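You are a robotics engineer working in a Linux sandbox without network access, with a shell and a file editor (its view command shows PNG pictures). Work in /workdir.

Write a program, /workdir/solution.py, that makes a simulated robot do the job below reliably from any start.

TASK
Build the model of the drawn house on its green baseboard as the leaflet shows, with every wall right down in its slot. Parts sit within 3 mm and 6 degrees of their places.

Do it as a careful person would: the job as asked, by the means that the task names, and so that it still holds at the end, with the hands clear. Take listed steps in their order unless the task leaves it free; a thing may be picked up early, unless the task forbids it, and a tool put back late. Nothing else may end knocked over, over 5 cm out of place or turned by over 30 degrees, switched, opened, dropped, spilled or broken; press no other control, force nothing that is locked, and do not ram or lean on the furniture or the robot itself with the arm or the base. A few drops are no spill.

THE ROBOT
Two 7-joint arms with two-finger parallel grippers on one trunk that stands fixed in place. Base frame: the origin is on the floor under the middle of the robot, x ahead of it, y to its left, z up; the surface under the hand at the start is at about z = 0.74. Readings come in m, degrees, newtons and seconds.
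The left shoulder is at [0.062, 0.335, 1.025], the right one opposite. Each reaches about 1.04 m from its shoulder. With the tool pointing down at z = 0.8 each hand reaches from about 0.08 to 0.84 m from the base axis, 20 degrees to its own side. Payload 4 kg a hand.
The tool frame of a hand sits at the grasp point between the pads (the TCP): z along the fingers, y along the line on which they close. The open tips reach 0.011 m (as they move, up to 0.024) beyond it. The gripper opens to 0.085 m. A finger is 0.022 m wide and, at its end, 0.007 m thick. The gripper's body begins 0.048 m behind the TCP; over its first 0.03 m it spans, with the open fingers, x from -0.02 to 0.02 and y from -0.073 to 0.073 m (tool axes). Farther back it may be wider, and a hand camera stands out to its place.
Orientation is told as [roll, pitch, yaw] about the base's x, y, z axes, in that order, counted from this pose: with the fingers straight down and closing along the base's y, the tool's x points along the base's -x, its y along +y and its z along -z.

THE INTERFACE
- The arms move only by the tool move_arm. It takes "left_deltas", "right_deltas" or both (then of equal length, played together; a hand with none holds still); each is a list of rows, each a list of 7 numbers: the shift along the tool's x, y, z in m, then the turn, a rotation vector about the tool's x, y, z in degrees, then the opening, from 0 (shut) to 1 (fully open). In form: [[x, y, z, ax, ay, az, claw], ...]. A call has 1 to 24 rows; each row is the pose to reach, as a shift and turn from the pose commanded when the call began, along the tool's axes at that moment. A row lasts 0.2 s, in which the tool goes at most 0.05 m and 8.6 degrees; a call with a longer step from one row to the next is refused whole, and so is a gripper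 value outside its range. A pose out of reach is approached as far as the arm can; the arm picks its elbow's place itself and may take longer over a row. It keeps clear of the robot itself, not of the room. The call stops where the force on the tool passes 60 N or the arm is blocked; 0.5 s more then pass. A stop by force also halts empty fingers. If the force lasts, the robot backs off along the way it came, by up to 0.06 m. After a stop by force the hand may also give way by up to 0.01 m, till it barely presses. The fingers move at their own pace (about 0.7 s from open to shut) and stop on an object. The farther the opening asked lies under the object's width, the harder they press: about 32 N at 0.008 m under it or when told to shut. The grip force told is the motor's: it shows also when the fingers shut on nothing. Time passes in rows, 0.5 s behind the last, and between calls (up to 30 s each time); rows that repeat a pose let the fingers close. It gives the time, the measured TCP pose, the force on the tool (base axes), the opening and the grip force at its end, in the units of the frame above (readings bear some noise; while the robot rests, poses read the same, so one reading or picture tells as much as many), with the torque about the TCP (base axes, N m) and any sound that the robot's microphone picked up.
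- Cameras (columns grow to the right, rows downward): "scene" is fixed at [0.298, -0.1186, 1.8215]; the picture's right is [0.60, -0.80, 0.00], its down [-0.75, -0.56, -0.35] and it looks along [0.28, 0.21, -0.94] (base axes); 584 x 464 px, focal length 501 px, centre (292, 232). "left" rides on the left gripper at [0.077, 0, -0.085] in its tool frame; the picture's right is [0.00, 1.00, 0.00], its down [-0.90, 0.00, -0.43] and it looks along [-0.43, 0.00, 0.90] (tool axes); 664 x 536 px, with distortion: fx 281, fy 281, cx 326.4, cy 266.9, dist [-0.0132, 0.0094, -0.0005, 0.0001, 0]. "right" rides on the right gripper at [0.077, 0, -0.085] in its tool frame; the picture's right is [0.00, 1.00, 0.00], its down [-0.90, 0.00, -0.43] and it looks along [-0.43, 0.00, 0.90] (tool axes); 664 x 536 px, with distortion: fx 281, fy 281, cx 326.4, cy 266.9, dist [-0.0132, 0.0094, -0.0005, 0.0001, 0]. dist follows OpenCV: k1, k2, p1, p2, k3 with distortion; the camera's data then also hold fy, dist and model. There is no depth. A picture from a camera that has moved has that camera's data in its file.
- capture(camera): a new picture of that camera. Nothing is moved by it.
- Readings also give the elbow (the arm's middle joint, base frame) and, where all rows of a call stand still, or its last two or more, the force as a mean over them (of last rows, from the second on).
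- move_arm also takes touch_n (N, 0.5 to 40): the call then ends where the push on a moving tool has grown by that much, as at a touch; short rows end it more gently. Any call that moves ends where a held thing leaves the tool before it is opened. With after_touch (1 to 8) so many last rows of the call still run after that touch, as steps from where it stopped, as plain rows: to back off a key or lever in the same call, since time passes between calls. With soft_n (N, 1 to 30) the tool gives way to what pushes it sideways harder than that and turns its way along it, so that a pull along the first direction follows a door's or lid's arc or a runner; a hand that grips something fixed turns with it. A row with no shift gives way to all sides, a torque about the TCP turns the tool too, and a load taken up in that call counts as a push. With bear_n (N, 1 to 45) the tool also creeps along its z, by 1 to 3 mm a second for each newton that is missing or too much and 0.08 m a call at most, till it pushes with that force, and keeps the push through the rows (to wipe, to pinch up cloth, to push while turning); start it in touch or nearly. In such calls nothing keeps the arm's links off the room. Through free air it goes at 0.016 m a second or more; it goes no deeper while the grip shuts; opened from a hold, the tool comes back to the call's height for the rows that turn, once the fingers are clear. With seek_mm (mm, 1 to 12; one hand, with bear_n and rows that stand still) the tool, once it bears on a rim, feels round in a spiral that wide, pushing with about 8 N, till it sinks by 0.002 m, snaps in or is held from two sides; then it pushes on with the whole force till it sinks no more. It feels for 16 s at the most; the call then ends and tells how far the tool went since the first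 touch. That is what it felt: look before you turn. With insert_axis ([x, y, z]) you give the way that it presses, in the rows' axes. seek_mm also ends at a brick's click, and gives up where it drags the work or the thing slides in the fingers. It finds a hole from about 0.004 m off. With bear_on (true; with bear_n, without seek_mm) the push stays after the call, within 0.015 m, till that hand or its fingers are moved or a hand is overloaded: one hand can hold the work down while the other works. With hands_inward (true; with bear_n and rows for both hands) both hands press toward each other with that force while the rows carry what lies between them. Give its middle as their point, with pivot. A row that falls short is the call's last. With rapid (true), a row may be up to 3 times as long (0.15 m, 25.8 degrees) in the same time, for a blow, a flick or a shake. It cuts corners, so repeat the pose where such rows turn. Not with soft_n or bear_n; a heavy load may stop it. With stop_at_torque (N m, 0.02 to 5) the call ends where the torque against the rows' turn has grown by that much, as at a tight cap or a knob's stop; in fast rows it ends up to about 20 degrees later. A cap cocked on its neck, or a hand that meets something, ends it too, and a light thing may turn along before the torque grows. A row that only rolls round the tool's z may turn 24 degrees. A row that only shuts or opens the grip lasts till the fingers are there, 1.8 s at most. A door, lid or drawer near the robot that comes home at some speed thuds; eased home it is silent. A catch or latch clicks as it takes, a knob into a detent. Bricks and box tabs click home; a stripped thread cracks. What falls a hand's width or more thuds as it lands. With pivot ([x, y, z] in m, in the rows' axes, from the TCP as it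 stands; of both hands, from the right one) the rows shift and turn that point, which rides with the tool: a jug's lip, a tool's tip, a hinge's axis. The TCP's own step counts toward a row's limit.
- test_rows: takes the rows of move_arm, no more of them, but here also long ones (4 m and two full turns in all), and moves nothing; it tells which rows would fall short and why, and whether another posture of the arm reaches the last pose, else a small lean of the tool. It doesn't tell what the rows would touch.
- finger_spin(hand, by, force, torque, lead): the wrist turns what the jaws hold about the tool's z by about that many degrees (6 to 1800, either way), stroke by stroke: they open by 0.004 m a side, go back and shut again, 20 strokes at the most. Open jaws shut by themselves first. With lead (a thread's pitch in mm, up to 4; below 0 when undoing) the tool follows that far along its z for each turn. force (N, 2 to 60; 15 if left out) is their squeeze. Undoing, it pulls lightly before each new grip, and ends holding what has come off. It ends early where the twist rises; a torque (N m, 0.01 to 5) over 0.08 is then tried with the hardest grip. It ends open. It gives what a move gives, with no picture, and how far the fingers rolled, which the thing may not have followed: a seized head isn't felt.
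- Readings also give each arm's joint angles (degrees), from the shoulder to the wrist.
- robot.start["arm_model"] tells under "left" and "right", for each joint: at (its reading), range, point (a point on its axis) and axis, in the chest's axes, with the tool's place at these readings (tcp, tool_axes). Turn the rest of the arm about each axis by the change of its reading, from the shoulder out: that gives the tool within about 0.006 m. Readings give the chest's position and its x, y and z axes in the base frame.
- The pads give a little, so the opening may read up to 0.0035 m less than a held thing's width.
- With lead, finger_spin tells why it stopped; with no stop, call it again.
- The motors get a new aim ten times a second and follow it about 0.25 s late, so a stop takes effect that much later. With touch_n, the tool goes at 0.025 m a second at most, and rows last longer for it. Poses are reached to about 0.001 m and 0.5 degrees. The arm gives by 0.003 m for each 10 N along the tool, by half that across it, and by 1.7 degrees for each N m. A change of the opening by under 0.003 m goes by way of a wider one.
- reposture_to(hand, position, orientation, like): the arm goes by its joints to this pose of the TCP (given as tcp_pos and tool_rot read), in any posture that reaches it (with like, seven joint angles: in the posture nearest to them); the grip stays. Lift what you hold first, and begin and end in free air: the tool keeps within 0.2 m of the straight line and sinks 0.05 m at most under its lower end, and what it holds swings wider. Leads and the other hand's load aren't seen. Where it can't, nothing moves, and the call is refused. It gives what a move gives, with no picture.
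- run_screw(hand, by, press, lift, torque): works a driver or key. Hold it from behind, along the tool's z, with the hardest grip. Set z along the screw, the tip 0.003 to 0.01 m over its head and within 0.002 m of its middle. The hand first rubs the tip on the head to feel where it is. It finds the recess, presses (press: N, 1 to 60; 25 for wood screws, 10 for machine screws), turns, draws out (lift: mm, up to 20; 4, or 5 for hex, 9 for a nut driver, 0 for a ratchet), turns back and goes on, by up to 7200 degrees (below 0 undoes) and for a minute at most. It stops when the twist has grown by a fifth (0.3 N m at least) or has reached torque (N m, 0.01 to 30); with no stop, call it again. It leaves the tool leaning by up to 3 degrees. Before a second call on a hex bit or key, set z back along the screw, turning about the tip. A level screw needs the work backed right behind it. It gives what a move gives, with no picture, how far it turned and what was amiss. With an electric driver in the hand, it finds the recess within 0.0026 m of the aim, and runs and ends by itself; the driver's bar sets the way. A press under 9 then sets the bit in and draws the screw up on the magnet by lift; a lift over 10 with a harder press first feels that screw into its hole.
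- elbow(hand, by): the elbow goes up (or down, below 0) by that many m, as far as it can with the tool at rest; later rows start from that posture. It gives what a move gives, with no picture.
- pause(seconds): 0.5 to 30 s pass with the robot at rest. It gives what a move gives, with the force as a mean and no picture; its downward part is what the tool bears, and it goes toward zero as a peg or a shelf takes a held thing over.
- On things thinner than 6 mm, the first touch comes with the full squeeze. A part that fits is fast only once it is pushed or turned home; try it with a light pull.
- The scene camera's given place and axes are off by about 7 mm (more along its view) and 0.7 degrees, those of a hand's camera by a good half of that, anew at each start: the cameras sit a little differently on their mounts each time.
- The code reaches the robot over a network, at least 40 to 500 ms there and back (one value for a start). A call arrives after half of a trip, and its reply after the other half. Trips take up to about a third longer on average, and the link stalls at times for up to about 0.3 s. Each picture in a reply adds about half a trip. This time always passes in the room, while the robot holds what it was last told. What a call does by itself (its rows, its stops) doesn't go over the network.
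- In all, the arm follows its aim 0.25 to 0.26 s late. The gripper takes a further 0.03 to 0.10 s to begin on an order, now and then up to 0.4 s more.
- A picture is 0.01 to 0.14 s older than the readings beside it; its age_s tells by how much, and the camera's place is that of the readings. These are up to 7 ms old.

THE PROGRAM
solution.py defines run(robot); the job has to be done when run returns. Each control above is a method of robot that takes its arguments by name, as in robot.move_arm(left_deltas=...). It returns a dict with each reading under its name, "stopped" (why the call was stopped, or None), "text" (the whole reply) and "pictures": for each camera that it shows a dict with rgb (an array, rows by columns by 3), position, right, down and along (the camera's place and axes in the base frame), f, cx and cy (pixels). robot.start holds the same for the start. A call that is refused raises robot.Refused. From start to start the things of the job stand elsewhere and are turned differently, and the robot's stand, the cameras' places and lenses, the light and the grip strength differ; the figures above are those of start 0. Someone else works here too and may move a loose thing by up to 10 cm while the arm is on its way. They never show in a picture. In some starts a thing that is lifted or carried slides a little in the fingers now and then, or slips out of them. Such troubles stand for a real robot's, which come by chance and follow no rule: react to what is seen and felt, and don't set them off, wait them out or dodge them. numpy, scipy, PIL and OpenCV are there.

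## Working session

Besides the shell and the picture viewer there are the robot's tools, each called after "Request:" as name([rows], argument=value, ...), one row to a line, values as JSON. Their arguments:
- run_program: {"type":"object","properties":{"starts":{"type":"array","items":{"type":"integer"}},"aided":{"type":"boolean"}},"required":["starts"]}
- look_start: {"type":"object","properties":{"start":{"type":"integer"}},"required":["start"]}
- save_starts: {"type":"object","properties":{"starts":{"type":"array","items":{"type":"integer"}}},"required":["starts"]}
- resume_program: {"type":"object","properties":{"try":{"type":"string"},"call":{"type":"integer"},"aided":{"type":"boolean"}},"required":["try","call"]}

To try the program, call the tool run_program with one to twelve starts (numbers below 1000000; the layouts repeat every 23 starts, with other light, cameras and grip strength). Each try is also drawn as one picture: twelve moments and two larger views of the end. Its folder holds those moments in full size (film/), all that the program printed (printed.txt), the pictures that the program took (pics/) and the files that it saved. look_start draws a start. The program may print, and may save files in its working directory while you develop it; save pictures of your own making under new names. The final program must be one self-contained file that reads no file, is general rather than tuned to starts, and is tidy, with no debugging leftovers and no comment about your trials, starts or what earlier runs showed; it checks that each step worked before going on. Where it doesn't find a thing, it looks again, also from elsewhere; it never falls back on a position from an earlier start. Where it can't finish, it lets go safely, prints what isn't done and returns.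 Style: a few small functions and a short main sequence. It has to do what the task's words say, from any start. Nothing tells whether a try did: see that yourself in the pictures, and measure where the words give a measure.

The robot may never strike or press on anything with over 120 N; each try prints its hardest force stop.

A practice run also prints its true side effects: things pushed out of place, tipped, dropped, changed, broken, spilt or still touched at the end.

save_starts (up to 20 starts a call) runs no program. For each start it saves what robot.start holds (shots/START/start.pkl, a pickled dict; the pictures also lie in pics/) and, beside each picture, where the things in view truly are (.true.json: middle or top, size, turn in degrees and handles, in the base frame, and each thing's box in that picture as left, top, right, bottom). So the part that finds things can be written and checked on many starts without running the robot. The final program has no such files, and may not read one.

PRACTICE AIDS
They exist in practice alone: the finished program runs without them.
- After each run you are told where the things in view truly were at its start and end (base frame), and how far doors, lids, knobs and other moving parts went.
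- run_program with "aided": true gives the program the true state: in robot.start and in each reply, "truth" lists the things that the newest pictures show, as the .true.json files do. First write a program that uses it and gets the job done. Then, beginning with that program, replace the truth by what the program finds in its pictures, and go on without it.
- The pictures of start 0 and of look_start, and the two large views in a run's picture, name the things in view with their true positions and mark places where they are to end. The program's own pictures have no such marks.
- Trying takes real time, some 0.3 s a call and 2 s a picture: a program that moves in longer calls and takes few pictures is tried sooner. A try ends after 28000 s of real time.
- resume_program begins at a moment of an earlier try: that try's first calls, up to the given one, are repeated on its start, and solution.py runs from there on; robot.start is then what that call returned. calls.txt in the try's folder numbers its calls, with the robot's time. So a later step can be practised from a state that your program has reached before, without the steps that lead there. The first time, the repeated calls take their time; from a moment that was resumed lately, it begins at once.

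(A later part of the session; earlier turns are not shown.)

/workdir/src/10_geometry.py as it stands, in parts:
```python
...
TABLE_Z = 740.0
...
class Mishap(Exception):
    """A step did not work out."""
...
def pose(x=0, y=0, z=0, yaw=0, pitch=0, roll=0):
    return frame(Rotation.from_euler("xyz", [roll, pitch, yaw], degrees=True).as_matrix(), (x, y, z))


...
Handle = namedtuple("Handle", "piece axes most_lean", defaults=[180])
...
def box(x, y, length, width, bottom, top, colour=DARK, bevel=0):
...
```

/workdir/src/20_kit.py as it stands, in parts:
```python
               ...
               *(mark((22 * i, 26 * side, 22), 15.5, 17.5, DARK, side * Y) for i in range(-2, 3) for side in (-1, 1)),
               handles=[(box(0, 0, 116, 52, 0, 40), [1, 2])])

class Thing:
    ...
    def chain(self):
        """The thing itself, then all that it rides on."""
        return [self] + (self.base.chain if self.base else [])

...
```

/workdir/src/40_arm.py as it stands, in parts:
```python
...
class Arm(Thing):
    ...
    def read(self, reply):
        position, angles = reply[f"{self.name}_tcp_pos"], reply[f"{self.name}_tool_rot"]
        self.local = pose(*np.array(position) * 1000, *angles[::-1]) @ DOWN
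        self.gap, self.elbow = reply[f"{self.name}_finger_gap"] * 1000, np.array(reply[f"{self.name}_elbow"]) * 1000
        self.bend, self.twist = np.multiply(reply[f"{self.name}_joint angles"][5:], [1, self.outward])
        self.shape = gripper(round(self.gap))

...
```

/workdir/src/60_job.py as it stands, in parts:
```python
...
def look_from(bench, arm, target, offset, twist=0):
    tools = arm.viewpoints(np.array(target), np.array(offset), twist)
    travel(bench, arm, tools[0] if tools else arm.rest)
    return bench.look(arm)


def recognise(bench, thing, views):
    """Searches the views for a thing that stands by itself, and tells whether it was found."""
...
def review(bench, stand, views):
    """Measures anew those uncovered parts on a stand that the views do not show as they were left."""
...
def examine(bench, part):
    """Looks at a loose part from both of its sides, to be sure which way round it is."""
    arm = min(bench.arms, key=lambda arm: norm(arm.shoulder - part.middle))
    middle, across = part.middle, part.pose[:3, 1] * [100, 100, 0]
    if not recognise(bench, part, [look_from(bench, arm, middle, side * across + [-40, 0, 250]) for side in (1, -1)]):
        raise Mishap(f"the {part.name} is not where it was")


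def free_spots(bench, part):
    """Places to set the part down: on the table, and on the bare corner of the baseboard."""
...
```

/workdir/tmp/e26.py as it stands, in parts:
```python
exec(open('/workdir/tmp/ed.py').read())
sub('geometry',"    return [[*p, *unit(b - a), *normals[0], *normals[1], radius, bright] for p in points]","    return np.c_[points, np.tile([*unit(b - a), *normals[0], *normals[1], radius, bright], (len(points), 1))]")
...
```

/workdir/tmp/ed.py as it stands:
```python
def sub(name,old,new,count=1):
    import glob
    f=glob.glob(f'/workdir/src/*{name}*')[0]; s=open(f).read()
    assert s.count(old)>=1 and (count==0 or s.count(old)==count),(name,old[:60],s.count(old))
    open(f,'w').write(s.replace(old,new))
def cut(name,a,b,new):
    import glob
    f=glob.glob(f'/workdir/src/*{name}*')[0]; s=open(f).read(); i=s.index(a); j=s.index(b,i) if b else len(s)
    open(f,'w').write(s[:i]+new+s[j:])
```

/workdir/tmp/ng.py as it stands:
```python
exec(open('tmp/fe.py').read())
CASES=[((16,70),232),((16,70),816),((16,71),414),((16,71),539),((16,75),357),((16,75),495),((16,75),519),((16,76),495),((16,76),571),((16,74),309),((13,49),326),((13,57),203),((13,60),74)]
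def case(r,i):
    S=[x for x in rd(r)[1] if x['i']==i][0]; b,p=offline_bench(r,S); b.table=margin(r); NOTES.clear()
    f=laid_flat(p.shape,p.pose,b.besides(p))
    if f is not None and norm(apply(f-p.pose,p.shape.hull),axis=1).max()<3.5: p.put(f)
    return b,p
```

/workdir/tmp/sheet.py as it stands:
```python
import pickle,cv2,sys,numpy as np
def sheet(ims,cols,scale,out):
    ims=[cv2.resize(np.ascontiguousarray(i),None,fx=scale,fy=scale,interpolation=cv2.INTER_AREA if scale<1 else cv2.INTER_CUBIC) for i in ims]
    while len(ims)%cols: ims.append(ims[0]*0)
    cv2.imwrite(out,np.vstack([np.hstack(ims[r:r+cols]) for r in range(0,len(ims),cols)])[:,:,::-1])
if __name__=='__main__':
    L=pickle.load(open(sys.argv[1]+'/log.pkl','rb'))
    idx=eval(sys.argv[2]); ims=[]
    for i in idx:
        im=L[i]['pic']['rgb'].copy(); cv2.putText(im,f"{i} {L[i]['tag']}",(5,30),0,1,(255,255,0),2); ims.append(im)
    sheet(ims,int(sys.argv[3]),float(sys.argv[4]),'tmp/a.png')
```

```bash
cd /workdir && cat src/60_*
```

```text
# ---------------------------------------------------------------- the job

ARM_SPACING, TRIES = 150, 8


class Bench:
    """The two arms, and what they know of the things on the table."""

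    def __init__(self, robot):
        self.arms = [Arm(robot, "left"), Arm(robot, "right")]
        self.stands, self.parts = make_kit()
        self.board = self.stands[0]
        self.table = np.zeros(PLAN.shape[:2])  # how far each cell of the plan lies within the bare table's rim
        self.under_way = None  # the part that has been taken up and not yet put down
        self.calibrated = False

    @property
    def things(self):
        return [thing for thing in self.stands + self.parts if thing.known]

    @property
    def missing(self):
        """The things that still stand as they were laid out, but at an unknown place; the largest first."""
        things = [thing for thing in self.stands + self.parts if thing.local is None and not thing.origin]
        return sorted(things, key=lambda thing: -thing.shape.volume)

    @property
    def skyline(self):
        return max([TABLE_Z + 72] + [corners(t)[:, 2].max() for t in self.things if t.base not in self.arms])

    def group(self, thing):
        return [thing] + [part for part in self.parts if thing in part.chain[1:]]

    def load(self, arm):
        return next((part for part in self.parts if part.base is arm), None)

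    def besides(self, thing):
        return [other for other in self.things if thing not in other.chain]

    def other(self, arm):
        return self.arms[arm is self.arms[0]]

    def look(self, arm):
        return arm.look(self.other(arm))


def overhead(bench, arm, tool):
    """The tool pose, raised so that the hand and its load pass over everything."""
    load = np.vstack([corners(thing) for thing in bench.group(arm)])
    return shifted(tool, Z * max(0, bench.skyline + 20 - apply(tool @ inv(arm.pose), load)[:, 2].min()))


def way_over(bench, arm, target):
    """The way to the target, or to above it, and whether it keeps clear of the other arm."""
    path, other = [arm.within_reach(overhead(bench, arm, tool)) for tool in arm.route(target)], bench.other(arm)
    return path, cdist(arm.spheres(np.array(path + [target])), other.spheres(other.pose)).min() > ARM_SPACING


def travel(bench, arm, target):
    path, clear = way_over(bench, arm, target)
    if not clear and target is not arm.rest:
        travel(bench, bench.other(arm), bench.other(arm).rest)
    if not arm.move(*path):
        raise Mishap(f"the {arm.name} arm was stopped on its way")


def watch(bench, arm, target):
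    """Points the idle hand's camera at the target, from as near as the other arm allows."""
    for back, aside in ((150, 150), (170, 190), (170, 250), (-60, 250), (170, 310), (-60, 330), (50, 450)):
        for tool in arm.viewpoints(target, np.array([-back, aside * arm.outward, 200]))[:5]:
            if way_over(bench, arm, tool)[1]:
                return travel(bench, arm, tool)


def look_from(bench, arm, target, offset, twist=0):
    tools = arm.viewpoints(np.array(target), np.array(offset), twist)
    travel(bench, arm, tools[0] if tools else arm.rest)
    return bench.look(arm)


def recognise(bench, thing, views):
    """Searches the views for a thing that stands by itself, and tells whether it was found."""
    group, found = bench.group(thing), [(0.35, None)]
    thing.put(np.eye(4))
    bodies = [Body(member.shape, member.pose) for member in group]
    guessed = [guess for view in views for guess in guesses(view, bodies, [np.eye(4)], bench.besides(thing))]
    for score, place in sorted(guessed, key=lambda guess: -guess[0])[:6]:
        thing.put(place)
        fit(views, bench.things, thing, SLIDING, COARSE[2:])
        share = support(views, bench.things, thing)
        found.append((score * (share if bench.calibrated else 0.5 + share / 2), thing.pose))
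    thing.put(max(found, key=lambda guess: guess[0])[1])
    note('recognise', thing.name, sorted([round(float(f[0]), 2) for f in found[1:]])[::-1], thing.known and to_step(thing.pose))  # DEV
    return thing.known


def map_table(bench, views):
    """Notes where the table top is: all that is blue, or hidden by a known thing."""
    seen = [(view.plan[BLUE] > 0) | (paint(view, bench.things, (0, 0), PLAN.shape[:2]) > 0) for view in views]
    top = cv2.morphologyEx(np.uint8(np.any([bench.table, *seen], 0)), cv2.MORPH_CLOSE, np.ones((5, 5)))
    bench.table = cv2.distanceTransform(top, cv2.DIST_L2, 5) * CELL


def survey(bench, wanted):
    """Looks over the whole table, from further places while a wanted thing is missing."""
    for sideways, lean in ((250, 0), (100, 150), (400, -150)):
        views = [look_from(bench, arm, (x, sideways * arm.outward, TABLE_Z), (offset, lean * arm.outward, 400))
                 for arm in bench.arms for x, offset in ((540, -20), (720, -120))]
        if all([thing.known or recognise(bench, thing, views) for thing in wanted]):
            return map_table(bench, views)
    raise Mishap("cannot find the " + ", the ".join(thing.name for thing in wanted if not thing.known))


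def calibrate(bench, arm):
    """Learns how the hand's camera sits on its mount, by looking at the board from all round."""
    board = bench.board
    views = [look_from(bench, arm, board.middle, (-100 + x, 50 * arm.outward + y, 230), twist)
             for x, y, twist in ((0, 70, -130), (-70, 0, -60), (70, 0, 0), (0, -70, 60), (-40, 40, 130))]
    _, mount = fit(views, [board], board, SLIDING, (20, 20, 14, 14) + COARSE, jitter=CAMERA_JITTER, mount=CAMERA_MOUNT)
    note('calibrate', arm.name, to_step(mount), to_step(board.pose), [support([view], [board], board) for view in views])  # DEV
    if min(support([view], [board], board) for view in views) < 0.8:
        board.put(None)
        raise Mishap("the baseboard is not where it was")
    arm.mount = arm.mount @ mount


def relocate(bench, thing, views):
    """Measures anew where a thing is, and takes it as lost if the views do not show it there."""
    stand = thing in bench.stands
    share = settle(views, bench.things, thing, SEATED if thing.base else SLIDING, enough=0.75 if stand else 0.9)
    if stand:
        fit(views, bench.things, thing, SLIDING, LOCAL, jitter=CAMERA_JITTER)
    snap(bench, views, 'relocate', thing, share, to_step(thing.local))  # DEV
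    if share < 0.45:
        thing.lose()
        raise Mishap(f"the {thing.name} is not where it was")


def sight(bench, part, arms):
    """Takes a picture with each of the hands, and measures the part and the stand that it is on."""
    views = [bench.look(arm) for arm in arms]
    for thing in dict.fromkeys([part.chain[-1], part]):
        relocate(bench, thing, views)
    return views


def covered(bench, part):
    above = [other for other in bench.parts if other.known and other.in_place and other.middle[2] > part.middle[2] + 15]
    return clearance(Body(part.shape, shifted(part.pose, 9 * Z)), above) < -1


def review(bench, stand, views):
    """Measures anew those uncovered parts on a stand that the views do not show as they were left."""
    for part in bench.group(stand)[1:]:
        if part.known and not covered(bench, part) and support(views, bench.things, part, trust=30) < 0.6:
            before = part.pose  # DEV
            share = settle(views, bench.things, part, LEANING, part.pose, enough=0.7)
            snap(bench, views, 'review', part, share, to_step(inv(before) @ part.pose))  # DEV
            if share < 0.45:
                part.lose()


def examine(bench, part):
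    """Looks at a loose part from both of its sides, to be sure which way round it is."""
    arm = min(bench.arms, key=lambda arm: norm(arm.shoulder - part.middle))
    middle, across = part.middle, part.pose[:3, 1] * [100, 100, 0]
    if not recognise(bench, part, [look_from(bench, arm, middle, side * across + [-40, 0, 250]) for side in (1, -1)]):
        raise Mishap(f"the {part.name} is not where it was")


def free_spots(bench, part):
    """Places to set the part down: on the table, and on the bare corner of the baseboard."""
    sizes = abs(part.shape.hull - part.shape.middle).max(0)
    spots = PLAN[::12, ::12][bench.table[::12, ::12] > norm(sizes) + 15]
    spots = spots[Solids(bench.besides(part)).distance(spots + 10 * Z) > np.median(sizes) + 10]
    nearest = sorted(spots, key=lambda spot: max(norm(spot - arm.shoulder) for arm in bench.arms))
    return [apply(bench.board.pose, np.array([-70, -45, 18])), *nearest[:20]]


def choose_move(bench, part, due):
    """The part's next move: towards its place if it is due, or else just out of the way."""
    others, goals = bench.besides(part), part.seat.pose @ part.places if due else []
    move, cost = plan_move(bench.arms, part, others, goals)
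    if cost > 2 * REGRIP_COST:
        stops = resting_places(part, others, free_spots(bench, part))
        move, cost = plan_move(bench.arms, part, others, goals if due else [place for place, _ in stops], stops)
    move and note('plan', part.name, move.arm.name, 'w', move.width, 'final', move.final and due, 'cost', cost, 'lean', angle(-(part.pose @ move.grip)[2, 2]), to_step(move.place))  # DEV
    return move


def remoteness(bench, place):
    """How far the nearer arm would have to stretch for the back wall, were the baseboard at that place."""
    wrists = apply(place, np.array([(62 + aside, 64, 360) for aside in (-200, 200)]))
    return cdist(wrists, [arm.shoulder for arm in bench.arms]).min()


def draw_board_nearer(bench):
    """Pulls the baseboard a little by its back edge, if the arms could hardly reach its back slots."""
    if bench.missing:
        survey(bench, bench.missing)
    board, others, pulls = bench.board, bench.besides(bench.board), []
    if remoteness(bench, board.pose) < FULL_REACH - 8:
        return
    for arm, nearer, skew, spin, lean in product(bench.arms, range(8, 37, 4), (-1, 0, 1), (-90, 90), (10, 20, 30)):
        place = board.pose @ pose(y=-nearer, yaw=skew * nearer / 4)
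        hook = pose(roll=lean) @ pose(yaw=spin) @ DOWN
        outline = apply(hook, gripper(OPEN).edges[:, :3])
        tips = outline[outline[:, 2] < outline[:, 2].min() + 14]
        hook = shifted(hook, [0, 82, 4] - tips.min(0) * [0, 1, 1])
        tools = np.array([board.pose @ shifted(hook, 6 * Y), place @ hook, place @ shifted(hook, 6 * Y)])
        if min(clearance(Body(BOARD, place), others), clearance(Body(gripper(OPEN), tools[0]), others)) > 5:
            pulls.append((max(remoteness(bench, place), FULL_REACH - 40) + nearer / 2 + arm.strain(tools).sum(), arm, tools, place))
    if pulls:
        _, arm, (behind, pulled, free), place = min(pulls, key=lambda pull: pull[0])
        note('pull', arm.name, remoteness(bench, board.pose), _, to_step(behind), to_step(pulled))  # DEV
        travel(bench, arm, shifted(behind, 60 * Z))
        relocate(bench, board, [bench.look(arm)])
        if not arm.move(behind, stride=5, touch_n=5):
            raise Mishap("the fingers met something behind the baseboard")
        arm.move(pulled, free, stride=2, touch_n=25)
        board.put(place)
        travel(bench, arm, shifted(free, 100 * Z))
        relocate(bench, board, [bench.look(arm)])


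def pick(bench, part, move):
    arm = move.arm
    travel(bench, arm, withdrawn(part.pose @ move.grip, 60))
    sight(bench, part, [arm])
    tool = part.pose @ move.grip
    arm.opening = min(move.width + FINGER_ROOM, OPEN)
    if not (arm.move(withdrawn(tool, 32), stride=15) and arm.move(tool, stride=4, touch_n=5)):
        raise Mishap(f"the fingers met something above the {part.name}")
    arm.set_fingers(0)
    note('at grip', to_step(inv(tool) @ arm.pose), arm.gap)  # DEV
    if abs(arm.gap - move.width) > 4:
        raise Mishap(f"the fingers missed the {part.name}")
    way, lifted = way_out(part, bench.besides(part)), shifted(arm.pose, 12 * Z)
    bench.under_way, part.origin, part.base, part.local = part, part.whereabouts(), arm, inv(move.grip)
    if not arm.move(lifted, shifted(lifted, 50 * norm(way[:2]) * way), stride=4):
        raise Mishap(f"the {part.name} did not come up")


def hanging_frame(tool):
    """A frame between the pads, with y across them and z the way that a part would slide."""
    across, down = tool[:3, 1], -uphill(tool)
    return frame(np.c_[np.cross(across, down), across, down], apply(tool, 12 * Z))


def measure(bench, arm, part, goal):
    """Measures with both cameras where the goal is, and how the part sits in the fingers."""
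    if arm.gap < 4:
        raise Mishap(f"the {part.name} slipped out of the fingers")
    views = [bench.look(arm), bench.look(bench.other(arm))]
    if goal.base:
        relocate(bench, goal.chain[-1], views)
    before = part.local  # DEV
    share = settle(views, bench.things, part, GRIPPED, hanging_frame(arm.pose))
    snap(bench, views, 'measure', part, share, to_step(inv(goal.pose) @ part.pose), 'slip', to_step(inv(before) @ part.local), 'gap', arm.gap)  # DEV
    if share < 0.4:
        raise Mishap(f"cannot see how the {part.name} sits in the fingers")


def bring(arm, part, goal, *offsets, **how):
    return arm.move(*(shifted(goal.pose, offset) @ inv(part.local) for offset in offsets), **how)


def roomy_side(bench, part, goal):
    """A small shift that keeps the part off its neighbours while it goes down past them."""
    shifts = [np.zeros(3), *(3 * CIRCLE[::2] @ goal.pose[:3, :3].T * [1, 1, 0])]
    ghosts = [Body(part.shape, shifted(goal.pose, shift + (part.depth + 5) * Z)) for shift in shifts]
    return shifts[np.argmax([min(3.5, clearance(ghost, bench.besides(part))) for ghost in ghosts])]


def hover(bench, arm, part, goal, height):
    """Carries the part over its goal, sets it straight there, and lowers it to that height."""
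    aside = roomy_side(bench, part, goal)
    travel(bench, arm, shifted(goal.pose, aside + (height + 18) * Z) @ inv(part.local))
    watch(bench, bench.other(arm), goal.middle)
    measure(bench, arm, part, goal)
    level = max(part.middle[2] - goal.middle[2] - 8, height)
    if not bring(arm, part, goal, aside + level * Z, aside + height * Z, stride=5, touch_n=5):
        raise Mishap(f"the {part.name} met something on its way down")


def insert(bench, arm, part, goal, depth):
    """Lowers the part from just over its goal till it is right down."""
    for attempt in range(4):
        measure(bench, arm, part, goal)
        bring(arm, part, goal, (depth + 2.5) * Z, -3 * Z, -0.5 * Z, stride=1.2, touch_n=8)
        note('down', to_step(inv(goal.pose) @ part.pose))  # DEV
        if attempt and part.middle[2] - goal.middle[2] > 2.2:
            arm.seek()
            note('seek', to_step(inv(goal.pose) @ part.pose)[:3])  # DEV
        if arm.gap > 4 and part.middle[2] - goal.middle[2] < 2.2:
            return
        bring(arm, part, goal, (depth + 6) * Z, stride=3)
    review(bench, bench.board, [bench.look(bench.other(arm))])
    raise Mishap(f"the {part.name} does not go in")


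def let_go(bench, arm):
    arm.set_fingers(arm.gap + FINGER_ROOM)
    arm.move(withdrawn(arm.pose, 30), overhead(bench, arm, withdrawn(arm.pose, 60)), stride=15)
    arm.set_fingers(OPEN)


def put_down(bench, part, goal):
    arm, depth = part.base, part.depth if goal.base else 0
    hover(bench, arm, part, goal, depth + 8)
    insert(bench, arm, part, goal, depth)
    part.put(goal.pose, goal.base)
    let_go(bench, arm)
    views = sight(bench, part, bench.arms)
    note('placed', part.name, to_step(inv(goal.pose) @ part.pose))  # DEV
    bench.under_way = None
    review(bench, part.chain[-1], views)


def search_round(bench, part, spot):
    """Looks for a fallen part from four sides of a spot, and gives the views if it is there."""
    arm = min(bench.arms, key=lambda arm: norm(arm.shoulder - spot))
    views = [look_from(bench, arm, (*spot[:2], TABLE_Z + 30), offset)
             for offset in ((30, 0, 280), (-40, 130, 250), (-160, 0, 240), (-40, -130, 250))]
    discover(views, bench.things, bench.table, part, spot)
    snap_fallen(bench, views, part, spot)  # DEV
    return views if part.known else None


def check_surroundings(bench, spot, views):
    """Measures what a falling part may have hit round a spot, and looks for what it has knocked over."""
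    standing = bench.things
    for stand in bench.stands:
        if Solids([stand]).distance(spot[None]) < 120:
            settle(views, bench.things, stand, SLIDING, enough=0.75)
            review(bench, stand, views)
    for part in standing:
        if part.local is None:
            discover(views, bench.things, bench.table, part, part.last_seen[:3, 3])
            snap_fallen(bench, views, part, part.last_seen[:3, 3])  # DEV


def find_fallen(bench, part):
    """Searches back along the way that a part came and then all round, and takes a second, closer look."""
    lost = apply(part.last_seen, part.shape.middle)
    back = part.origin.middle - lost
    for offset in (0, *150 * CIRCLE[::2]):
        if search_round(bench, part, lost + unit(back) * min(40, norm(back)) + offset):
            spot = part.middle
            part.lose()
            if views := search_round(bench, part, spot):
                return check_surroundings(bench, spot, views)
    raise Mishap(f"cannot find the {part.name}")


def push_free(bench, part):
    """Pushes a fallen part that no grip can take into the open."""
    arm, first, last, place = plan_push(bench.arms, part, bench.besides(part), bench.table)
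    note('drag', part.name, arm.name, to_step(first), to_step(last))  # DEV
    travel(bench, arm, shifted(first, 60 * Z))
    arm.set_fingers(0)
    arm.move(shifted(first, 30 * Z), stride=15)
    if not arm.move(first, stride=4, touch_n=5):
        raise Mishap(f"the fingers met something beside the {part.name}")
    arm.move(last, stride=4, touch_n=6)
    note('push end', to_step(inv(last) @ arm.pose), 'expected', apply(place, part.shape.middle), heading(place[:3, 0]))  # DEV
    free = shifted(arm.pose, 4 * unit(first[:3, 3] - last[:3, 3]))
    arm.move(free, overhead(bench, arm, free), stride=10)
    arm.set_fingers(OPEN)
    part.origin = part.whereabouts()
    part.put(place)
    part.lose()


def move_on(bench, part, due):
    """Makes one move with a part."""
    if not part.origin:
        examine(bench, part)
    move = choose_move(bench, part, due)
    if not move:
        if part.base:
            raise Mishap(f"no grip would take the {part.name} to its place")
        return push_free(bench, part)
    goal = Thing("goal", part.shape)
    goal.put(move.place, part.seat if due and move.final else None)
    if part.base is not move.arm:
        pick(bench, part, move)
    put_down(bench, part, goal)


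def build(bench, parts):
    """Searches and makes moves till these parts are in place."""
    for _ in range(12):
        due = next((part for part in parts if not part.in_place), None)
        part = bench.under_way or due
        if not due:
            return
        if bench.missing:
            survey(bench, bench.missing)
        elif not part.known:
            find_fallen(bench, part)
        else:
            move_on(bench, part, part is due)
    raise Mishap(f"the {due.name} does not sit right")


def back_off(bench):
    """Lifts both hands clear after a mishap, and notes what they have dropped or may have nudged."""
    if bench.under_way and bench.under_way.known and not bench.under_way.base:
        bench.under_way.lose()
    for arm in bench.arms:
        if bench.load(arm) and arm.gap < 4:
            bench.load(arm).lose()
        if not bench.load(arm) and arm.opening < OPEN:
            let_go(bench, arm)
        arm.move(overhead(bench, arm, arm.pose), stride=10)
        if arm.bend < 0:
            arm.move(shifted(arm.pose, 80 * Z))
            arm.raise_elbow()


def persist(bench, step, *details):
    """Does a step, again after each mishap up to a limit, and tells whether it got done."""
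    for tries_left in reversed(range(TRIES)):
        try:
            step(bench, *details)
            return True
        except Mishap as mishap:
            note('MISHAP', mishap)  # DEV
            print("Trying again:" if tries_left else "Giving up:", mishap)
            back_off(bench)
    return False


def get_ready(bench):
    for arm in bench.arms:
        arm.raise_elbow()
    survey(bench, [bench.board])
    for arm in bench.arms:
        calibrate(bench, arm)
    bench.calibrated = True
    survey(bench, bench.missing)


def put_back(bench):
    """Returns a held part to where it was taken from."""
    for part in filter(None, map(bench.load, bench.arms)):
        put_down(bench, part, part.origin)


def stand_clear(bench):
    for arm in bench.arms:
        if bench.load(arm):
            arm.move(shifted(arm.pose, (TABLE_Z - arm.pose[2, 3]) * Z), stride=5, touch_n=4)
            bench.load(arm).lose()
            let_go(bench, arm)
        travel(bench, arm, arm.rest)


def run(robot):
    bench = Bench(robot)
    if persist(bench, get_ready) and persist(bench, draw_board_nearer):
        for count in range(len(bench.parts)):
            if not persist(bench, build, bench.parts[:count + 1]):
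                persist(bench, put_back)
                break
    persist(bench, stand_clear)
    left = [part.name for part in bench.parts if not part.in_place]
    print("Not in place: " + ", ".join(left) if left else "The house is built.")
```

```bash
cd /workdir && cat src/dev_* build.py tmp/ed.py tmp/rp.py tmp/res.py; ls tmp runs
```

```text
# deliberate drops, to practise the recovery
_hover, _DROP = hover, dict(done=set())


def hover(bench, arm, part, goal, height):
    rng = _DROP.setdefault('rng', np.random.default_rng(int(abs(LOG[0][2]['left_ft_force'][0] * 10) + LOG[0][2]['right_tcp_pos'][0] * 1e4)))
    if part.name not in _DROP['done']:
        _DROP['done'].add(part.name)
        if rng.random() < DROP_P(part):
            target = shifted(goal.pose, roomy_side(bench, part, goal) + (height + 18) * Z) @ inv(part.local)
            path, clear = way_over(bench, arm, target)
            if not clear:
                travel(bench, bench.other(arm), bench.other(arm).rest)
            rows = [arm.pose]
            for t in path:
                rows += between(rows[-1], t, 42)
            k = int(rng.integers(5, len(rows) + 3))
            rows = (rows[1:] + [rows[-1]] * 9)[:k + 4]
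            if len(rows) > 24:
                arm.move(*rows[:-24])
            rows = rows[-24:]
            steps = [to_step(inv(arm.pose) @ t) for t in rows]
            R = [[*map(float, s[:3] / 1000), *map(float, s[3:]), 0.0 if i < len(rows) - 4 else min(1, (arm.gap + 7) / OPEN)] for i, s in enumerate(steps)]
            arm.order(arm.robot.move_arm, **{f"{arm.name}_deltas": R})
            arm.set_fingers(0)
            raise Mishap(f'DEV DROP {k}/{len(path)}')
    _hover(bench, arm, part, goal, height)


import pickle, time, traceback
np.set_printoptions(suppress=True, precision=2, linewidth=250)
LOG, NOTES = [], []


def _fmt(a):
    if isinstance(a, (float, np.floating)):
        return f'{a:.2f}'
    if isinstance(a, (list, tuple, np.ndarray)):
        return '[' + ' '.join(_fmt(x) for x in a) + ']'
    return str(a)


def note(*a):
    NOTES.append(f'{len(LOG) - 1:4d} ' + ' '.join(_fmt(x) for x in a))


SNAPS = []


def snap(bench, views, what, thing, *a):
    note(what, thing.name, *a)
    SNAPS.append(dict(i=len(LOG) - 1, what=what, name=thing.name,
                      views=[(v.picture['call'], v.pose, [(h.shape.gap, h.pose) for h in v.hands]) for v in views],
                      things={t.name: (t.pose, t.base and t.base.name) for t in bench.things}))


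def snap_fallen(bench, views, part, spot):
    kept = part.local
    part.put(part.merit[1] if kept is None else kept)
    snap(bench, views, 'fallen', part, part.merit[0], part.middle, part.middle - [*spot[:2], TABLE_Z], 'up', part.pose[2, :3])
    part.put(kept)


for _g in range(0, 88):
    gripper(_g).gap = fingers(_g).gap = _g


def _strip(r):
    r = dict(r)
    r['pictures'] = {c: {k: v for k, v in p.items() if k != 'rgb'} for c, p in (r.get('pictures') or {}).items()}
    return r


class Logged:
    def __init__(self, robot):
        self.robot, self.start, self.Refused = robot, robot.start, robot.Refused
        LOG.append(('start', {}, _strip(robot.start)))

    def __getattr__(self, name):
        def call(**kw):
            r = getattr(self.robot, name)(**kw)
            LOG.append((name, kw, _strip(r)))
            for p in (r.get('pictures') or {}).values():
                p['call'] = len(LOG) - 1
            extra = [l for l in r['text'].split('\n') if l and not l.startswith(('t:', 'left_', 'right_', 'chest', 'left joints', 'right joints', 'stops so far'))]
            if extra and name != 'capture':
                s = 'left' if 'left_deltas' in kw else 'right'
                note('   >>', r.get('t'), ' | '.join(extra).replace('the force on the tool changed by as much as was asked', 'touch').replace("; the commanded pose now lies on the row's line, as far along as the tool got", ''), r.get(s + '_ft_force'))
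            return r
        return call


_run = run


def run(robot):
    t0 = time.process_time()
    try:
        _run(Logged(robot))
    except Exception:
        note(traceback.format_exc())
        print(traceback.format_exc()[-400:])
    finally:
        print('calls', len(LOG), 'pics', sum(l[0] == 'capture' for l in LOG), 'cpu', round(time.process_time() - t0))
        if type(robot).__name__ != 'Replay':
            pickle.dump(LOG, open('log.pkl', 'wb'))
            pickle.dump(SNAPS, open('snaps.pkl', 'wb'))
            open('notes.txt', 'w').write('\n'.join(NOTES) + '\n')
"""python build.py [final | drops "<expr of part>"]: joins src/*.py into solution.py (dev build keeps '# DEV' lines and adds logging)."""
import glob,sys
def source(dev=True):
    s=''.join(open(f).read() for f in sorted(glob.glob('/workdir/src/*.py')))
    if dev: return s+open('/workdir/src/dev_tail.txt').read()
    return ''.join(l for l in s.splitlines(True) if not l.rstrip().endswith('# DEV'))
if __name__=='__main__':
    s=source(sys.argv[1:]!=['final'])
    if sys.argv[1:2]==['drops']: s+=open('/workdir/src/dev_drops.txt').read()+'\n\nDROP_P = lambda part: '+sys.argv[2]+'\n'
    compile(s,'solution.py','exec'); open('/workdir/solution.py','w').write(s); print(s.count('\n'),'lines')
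def sub(name,old,new,count=1):
    import glob
    f=glob.glob(f'/workdir/src/*{name}*')[0]; s=open(f).read()
    assert s.count(old)>=1 and (count==0 or s.count(old)==count),(name,old[:60],s.count(old))
    open(f,'w').write(s.replace(old,new))
def cut(name,a,b,new):
    import glob
    f=glob.glob(f'/workdir/src/*{name}*')[0]; s=open(f).read(); i=s.index(a); j=s.index(b,i) if b else len(s)
    open(f,'w').write(s[:i]+new+s[j:])
"""Offline tools. exec this; load() the source; snaps(run) gives the logged fit snapshots as live objects."""
import sys,os; sys.path[:0]=['/workdir','/workdir/tmp']
import build as builder,glob,copy,pickle
from sheet import sheet
def rundir(n): return glob.glob(f'/workdir/runs/{int(n):03d}_*')[0]
def load(n=None):
    exec(open(rundir(n)+'/solution.py').read() if n else builder.source(),globals())
def draw(v,things,centre=None,half=80,size=480,dots=True):
    if centre is None: x0=y0=0; sc=1; W,H=664,536
    else: c=v.pixels(centre); x0,y0=c-half; sc=size/2/half; W=H=size
    im=cv2.warpAffine(v.picture['rgb'],np.array([[sc,0,-x0*sc],[0,sc,-y0*sc]],'f8'),(W,H),flags=cv2.INTER_CUBIC)
    if dots:
        e=clear_edges(v,things,things); px=e.pixels; o,w=nearest_edges(v,e,2)
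        for u,a,b in zip(px,o,w): cv2.circle(im,tuple(((u-[x0,y0])*sc*16).astype(int)),14 if sc>1 else 8,(0,255,0) if b>.15 and abs(a)<.8 else (255,0,0),-1,cv2.LINE_AA,4)
    return im
_C={}
def rd(r):
    if r not in _C:
        d='/workdir/runs/%03d_start%d'%r; L=pickle.load(open(d+'/log.pkl','rb')); S=pickle.load(open(d+'/snaps.pkl','rb'))
        caps=[i for i,l in enumerate(L) if l[0]=='capture']; fs=sorted(glob.glob(d+'/pics/*.png'),key=lambda f:int(os.path.basename(f).split('_')[0]))
        _C[r]=L,S,dict(zip(caps,fs[len(fs)-len(caps):]))
    return _C[r]
def pic(r,i):
    L,S,files=rd(r); p=dict(next(iter(L[i][2]['pictures'].values()))); p['rgb']=cv2.imread(files[i])[:,:,::-1].copy(); p['call']=i; return p
def live(r,s):
    """views, things, thing for a snapshot"""
    st,pa=make_kit(); N={t.name:t for t in st+pa}
    views=[View(pic(r,i),p,[Body(fingers(hs[0][0]),hs[0][1]),Body(gripper(hs[1][0]),hs[1][1])]) for i,p,hs in s['views']]
    for n in('left','right'): N[n]=Thing(n,None,None,views[0].hands[0].pose if rd(r)[0][s['views'][0][0]][1]['camera']==n else views[0].hands[1].pose)
    for n,(p,b) in s['things'].items(): N[n].put(p)
    for n,(p,b) in s['things'].items():
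        if b: N[n].put(p,N[b])
    return views,[N[n] for n in s['things']],N[s['name']]
def snapat(r,i,name=None): return [s for s in rd(r)[1] if s['i']==i and name in(None,s['name'])][-1]
def show(items,half=60,cols=4,both=True,scale=1,gain=1):
    ims=[]
    for r,i,*name in items:
        views,things,t=live(r,snapat(r,i,*name))
        for v in views:
            for dots in ((0,1) if both else (1,)):
                im=draw(v,things,t.middle if half else None,half,dots=dots)
                if gain!=1: im=np.uint8(255*(im/255)**(1/gain))
                cv2.putText(im,f'{r[1]}:{i}',(5,25),0,.8,(255,255,0),2); ims.append(im)
    sheet(ims,cols,scale,'/workdir/tmp/a.png')
def offline_bench(r,S):
    """a Bench in the state of a snapshot"""
    class R: start=rd(r)[0][0][2]; Refused=KeyError
    b=Bench(R); N={t.name:t for t in b.stands+b.parts+b.arms}
    for a in b.arms: a.read(rd(r)[0][max(j for j in range(S['i']+1) if rd(r)[0][j][0]!='capture')][2])
    for n,(p,base) in S['things'].items(): N[n].put(p)
    for n,(p,base) in S['things'].items():
        if base: N[n].put(p,N[base])
    b.table=(PLAN[...,0]>b.board.pose[0,3]-270)&(PLAN[...,0]<b.board.pose[0,3]+130)&(abs(PLAN[...,1])<600)
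    return b,N[S['name']]
import re
def notes(r): return open('/workdir/runs/%03d_start%d/notes.txt'%r).read()
def raw(r,j,cal=True):
    mounts={m[0]:from_step(np.array(m[1].split(),float)) for m in re.findall(r'calibrate (\w+) \[([^\]]*)\]',notes(r))}
    p=pic(r,j); cam=frame(Rotation.from_matrix(np.c_[p['right'],p['down'],p['along']]).as_matrix(),np.array(p['position'])*1000)
    return View(p,cam@(mounts[rd(r)[0][j][1]['camera']] if cal else np.eye(4)),[Body(fingers(85),cam@inv(LENS))])
def table_of(r):
    i=int([l for l in notes(r).split('\n') if 'recognise wall rack' in l][0].split()[0]); things=live(r,rd(r)[1][0])[1]; T=np.zeros(PLAN.shape[:2],bool)
    for j in [j for j in rd(r)[2] if j<=i][-4:]:
        v=raw(r,j); T|=(v.plan[BLUE]>0)|(paint(v,things,(0,0),T.shape)>0)
    return T
"""python tmp/res.py RUN START SNAP [name]: builds solution.py that begins in the state of that snapshot."""
exec(open('/workdir/tmp/rp.py').read()); load()
import base64,zlib
r=(int(sys.argv[1]),int(sys.argv[2])); S=snapat(r,int(sys.argv[3]))
r0=(int(sys.argv[4]),r[1]) if len(sys.argv)>4 else r
mounts={m[0]:from_step(np.array(m[1].split(),float)) for m in re.findall(r'calibrate (\w+) \[([^\]]*)\]',notes(r0))}
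blob=base64.b64encode(zlib.compress(pickle.dumps(({n:(p.tolist(),b) for n,(p,b) in S['things'].items()},S['name'],S['what'],{k:v.tolist() for k,v in mounts.items()},np.packbits(table_of(r0)).tobytes())))).decode()
open('/workdir/solution.py','w').write(builder.source()+f'''

def get_ready(bench):
    import base64, zlib
    things, name, what, mounts, table = pickle.loads(zlib.decompress(base64.b64decode("{blob}")))
    N = {{t.name: t for t in bench.stands + bench.parts + bench.arms}}
    for n, (p, b) in things.items(): N[n].put(np.array(p))
    for n, (p, b) in things.items():
        if b: N[n].put(np.array(p), N[b])
    for arm in bench.arms:
        arm.mount = np.array(mounts[arm.name])
        if bench.load(arm): arm.opening = 0
    bench.table = np.unpackbits(np.frombuffer(table, 'u1'))[:bench.table.size].reshape(bench.table.shape)
    map_table(bench, [])
    bench.calibrated = True
    for part in bench.parts:
        if part.base is part.seat or part.name == name: part.origin = part.whereabouts()
    if what == 'fallen':
        bench.under_way = N[name]
        N[name].lose()


draw_board_nearer = lambda bench: None
_build = build


def build(bench, parts):
    if "{S['name']}" not in [p.name for p in parts[:-1]] or {bool(os.environ.get('ALL'))}:
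        _build(bench, parts)
''')
runs:
002_start1
004_start0
005_start4
006_start4
007_start4
008_start3
009_start3
010_start3
011_start0
011_start3
011_start4
012_start23
012_start24
012_start25
012_start26
012_start28
012_start30
012_start31
012_start32
012_start33
012_start35
012_start39
012_start43
013_start47
013_start48
013_start49
013_start50
013_start51
013_start52
013_start54
013_start56
013_start57
013_start59
013_start60
013_start61
014_start57
015_start59
016_start70
016_start71
016_start72
016_start73
016_start74
016_start75
016_start76
016_start77
017_start60
018_start70
019_start80
019_start81
019_start82
019_start83
019_start84
019_start85
019_start86
019_start87
019_start88
019_start89
019_start90
019_start91

tmp:
a.png
a1.py
a2.py
a3.py
a4.py
b.png
ba1.py
ba2.py
ba3.py
ba4.py
c1.py
det.pkl
dims.py
dk.py
dr.py
e1.py
e2.py
e20.py
e21.py
e22.py
e23.py
e24.py
e25.py
e26.py
e3.py
ed.py
eng.py
f1.py
f10.pkl
f2.py
f3.py
fallen_set.pkl
fe.py
fe0.txt
fe1.txt
fs.py
fv.py
lib0.py
m0.png
m1.png
mem.py
mont.py
ng.py
ng2.py
ng3.py
ng4.py
p1.py
p1a.txt
p1b.txt
p2.py
p3.py
p4.py
r1.py
r2.py
rel.py
res.py
rp.py
rv.py
rv2.py
sh.py
sheet.py
sl.py
sl1.txt
slots.py
src_012
src_013
src_016
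src_019
src_v1
st.py
sum.py
t.py
t1.py
t2.py
t3.py
t4.log
t4.py
t5.py
table_12_23.npy
table_12_28.npy
table_12_31.npy
table_12_43.npy
table_13_48.npy
table_13_49.npy
table_13_54.npy
table_13_57.npy
table_13_59.npy
table_13_60.npy
table_13_61.npy
table_16_70.npy
table_16_71.npy
table_16_74.npy
table_16_75.npy
table_16_76.npy
truth.py
u.py
w1.py
w2.py
```

```bash
cd /workdir && cat > tmp/e30.py <<'EOF'
exec(open('/workdir/tmp/ed.py').read())
sub('kit','handles=[(box(0, 0, 116, 52, 0, 40), [1, 2])])','handles=[Handle(box(0, 0, 116, 52, 0, 40), [1, 2])])')
cut('job','def examine(','def free_spots(','''def examine(bench, part):
    """Looks at a part from both of its sides, to be sure how it sits on its seat, or else which way round it stands."""
    arm, across = bench.nearest_arm(part.middle), part.pose[:3, 1] * [100, 100, 0]
    views = [look_from(bench, arm, part.middle, side * across + [-40, 0, 250]) for side in (1, -1)]
    if part.base:
        review(bench, part.chain[-1], views)
    else:
        recognise(bench, part, views)
    if not part.known:
        raise Mishap(f"the {part.name} is not where it was")


''')
sub('job','''    def look(self, arm):
''','''    def nearest_arm(self, point):
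        return min(self.arms, key=lambda arm: norm(arm.shoulder - point))

    def look(self, arm):
''')
sub('job','''    arm = min(bench.arms, key=lambda arm: norm(arm.shoulder - spot))
    views = [look_from(bench, arm, (*spot[:2], TABLE_Z + 30), offset)
''','''    views = [look_from(bench, bench.nearest_arm(spot), (*spot[:2], TABLE_Z + 30), offset)
''')
sub('job','''    if not part.origin:
        examine(bench, part)
    move =''','''    if not part.origin or part.base is part.seat:
        examine(bench, part)
    if part.in_place:
        return
    move =''')
EOF
python tmp/e30.py && python build.py && (time python tmp/p1.py "range(0,23)" > tmp/p1c.txt 2>&1; tail -30 tmp/p1c.txt | cut -c1-260); cat tmp/p1.py
```

```text
1624 lines
 0 wd:R14/45(6) ws:L52/30(6) 1 s
 1 1 s
 2 lpw:L8/45(7) luw:L8/45(8) ws:R52/38(8) wr:R16/38(7) 1 s
 3 1 s
 4 1 s
 5 1 s
 6 1 s
 7* luw:L8/45(5) 1 s
 8* spw:R70/38(7) wbw:L8/38(6) suw:L70/8R8/8(8) luw:L8/0R8/23(8) 3 s
 9 lpw:R8/38(5) suw:L70/8R8/8(8) luw:L8/15R8/23(8) 3 s
10 spw:L70/15R8/8(8) lpw:R8/45(9) wbw:L8/8R8/38(11) lgw:R70/45(8) suw:L70/15R8/15(8) luw:L8/8R8/38(14) 5 s
11 1 s
12* s:L16/0L16/15(6) ws:R52/0L52/8(7) wr:L16/38(5) 2 s
13* ws:L52/30(5) 1 s
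14 1 s
15 1 s
16* lpw:L8/45(8) luw:L8/0R8/38(11) 2 s
17 1 s
18 lpw:R8/38(6) luw:L8/0R8/22(7) 2 s
19* pd:R24/0L24/15(6) luw:L8/30(6) ws:L52/45(7) wr:L16/38(6) 1 s
20* lpw:R8/30(5) luw:L8/0R8/23(10) 2 s
21 1 s
22 wd:R14/30(5) ws:R52/30(6) 1 s
import sys; sys.path[:0]=['/workdir','/workdir/tmp']
import build as builder; exec(builder.source())
from truth import truth
class Fake:
    def __init__(s,n): s.start=pickle.load(open(f'shots/{n}/start.pkl','rb'))
DET=pickle.load(open('tmp/det.pkl','rb'))
def setup(s):
    b=Bench(Fake(s)); N={t.name:t for t in b.stands+b.parts}; T=truth(s)
    for t in b.missing:
        if (s,t.name) in DET: p=DET[s,t.name]; t.put(pose(p[0,3],p[1,3],740,heading(p[:3,0])))
    x=T['model baseboard']; b.board.put(pose(x[0],x[1],740,x[2]+180*(s in(5,22))))
    x=T['long upper wall']; N['wall rack'].put(pose(x[0],x[1],740,x[2])@pose(61,-75))
    front=min(corners(t)[:,0].min() for t in b.things)-20
    b.table=(PLAN[...,0]>front)&(PLAN[...,0]<b.board.pose[0,3]+130)&(abs(PLAN[...,1])<600); map_table(b,[])
    return b
if __name__=='__main__':
  for s in eval(sys.argv[1]):
    b=setup(s); out=f'{s:2d}'; t0=time.time()
    far=remoteness(b,b.board.pose)-(FULL_REACH-30)
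    if far>22: b.board.put(b.board.pose@pose(y=-min(far,20))); out+='*'
    for p in b.parts:
        line=' '+''.join(w[0] for w in p.name.split())+':'
        if not p.known: p.put(p.seat.pose@p.places[0],p.seat); continue
        for k in range(5):
            m=choose_move(b,p,True)
            if not m: line+='FAIL'; c=99; p.put(p.seat.pose@p.places[0],p.seat); break
            line+=f"{m.arm.name[0].upper()}{m.width}/{angle(-(p.pose@m.grip)[2,2]):.0f}"
            if k==0: c=NOTES[-1].split('cost ')[1].split()[0]
            p.put(m.place,p.seat if m.final else None)
            if m.final: line+=f'({float(c):.0f})'; break
        if k or float(c)>5: out+=line
    print(out,round(time.time()-t0),'s',flush=True)
real	0m35.901s
user	0m36.777s
sys	0m0.588s
```

```bash
cd /workdir && cat tmp/ng2.py; time python tmp/ng2.py 2>&1 | tail -30 | cut -c1-220
```

```text
exec(open('/workdir/tmp/rp.py').read()); load()
exec(open('tmp/ng.py').read())
for r,i in (CASES if len(sys.argv)<2 else eval(sys.argv[1])):
    b,p=case(r,i); t0=time.time()
    m=choose_move(b,p,True); t1=time.time()
    print(r,i,p.name,p.middle.round(),'%.0fs'%(t1-t0),NOTES[-1][5:] if m else 'NONE',flush=True)
    if not m:
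        try:
            arm,a,c,place=plan_push(b.arms,p,b.besides(p),b.table)
            print('    push',arm.name,a[:3,3].round(),(c-a)[:3,3].round(),'lean',angle(-a[2,2]).round(),'turn',to_step(place@inv(p.pose))[5].round(),'cost after',lying_cost(b.arms,p,b.besides(p),place),NOTES[-1],'%.0fs'%(time.time()-t1),flush=True)
        except Mishap as e: print('   ',e)
(16, 70) 232 long plain wall [679. 218. 757.] 3s NONE
    push left [611. 228. 784.] [ 85. -12.   0.] lean 0.0 turn 0.0 cost after 17.552434735844287   -1 pushes 9 [38.50 48.20 48.50 48.50 48.60] 4s
(16, 70) 816 long upper wall [798. 107. 744.] 3s NONE
    push left [790. 177. 767.] [  6. -35.   0.] lean 6.0 turn -0.0 cost after 17.090092111477084   -1 pushes 26 [40.50 51.30 51.40 52.20 52.40] 15s
(16, 71) 414 long boarded wall [623. 312. 758.] 3s plan long boarded wall left w 55 final False cost 20.23 lean 45.00 [601.05 -34.46 792.00 -110.40 29.58 110.40]
(16, 71) 539 long boarded wall [534. 342. 758.] 3s plan long boarded wall left w 55 final False cost 20.23 lean 45.00 [601.05 -34.46 792.00 -110.40 29.58 110.40]
(16, 75) 357 left column [614. -28. 766.] 8s plan left column right w 12 final False cost 11.35 lean 8.11 [532.05 32.19 747.50 80.93 -46.72 -46.72]
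(16, 75) 495 left column [629. 146. 748.] 8s NONE
    push left [675. 143. 769.] [-86.   6.   0.] lean 0.0 turn 0.0 cost after 0.08052477840932593   -1 pushes 17 [16.10 16.30 16.50 25.00 25.10] 9s
(16, 75) 519 left column [594. 145. 748.] 8s NONE
    push left [641. 148. 771.] [-56.   4.   0.] lean 15.0 turn 0.0 cost after 0.08052478586864709   -1 pushes 10 [15.40 15.60 15.80 15.90 16.00] 10s
(16, 76) 495 long upper wall [877. 174. 744.] 1s NONE
    push left [895. 109. 769.] [-9. 86.  0.] lean 26.0 turn 32.0 cost after 3.2736878607354427   -1 pushes 66 [28.10 28.30 28.40 28.50 28.80] 7s
(16, 76) 571 long upper wall [834. 246. 744.] 1s NONE
    push left [823. 313. 768.] [-14. -54.   0.] lean 15.0 turn 24.0 cost after 3.5597811198746054   -1 pushes 74 [25.90 27.10 27.10 27.50 27.70] 11s
(16, 74) 309 left column [857.  72. 748.] 3s plan left column left w 12 final False cost 11.76 lean 29.12 [540.00 12.39 747.50 90.00 0.00 0.00]
(13, 49) 326 wing back wall [713. 173. 755.] 2s NONE
    push left [679. 243. 783.] [ 38. -77.   0.] lean 0.0 turn -0.0 cost after 2.7563319079149595   -1 pushes 22 [23.40 26.90 27.60 27.70 30.20] 4s
(13, 57) 203 long plain wall [ 733. -146.  754.] 1s plan long plain wall right w 61 final False cost 22.84 lean 52.85 [452.15 -388.54 792.00 46.72 80.93 -46.72]
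(13, 60) 74 staircase [ 767. -163.  748.] 1s NONE
    push right [ 786. -118.  772.] [-28. -48.   0.] lean 15.0 turn 0.0 cost after 0.8068099371205255   -1 pushes 92 [20.90 20.90 21.00 21.00 21.20] 14s
real	2m2.445s
user	2m2.520s
sys	0m1.365s
```

```bash
cd /workdir && python build.py && rm -rf tmp/src_020 && cp -r src tmp/src_020
```

```text
1624 lines
```

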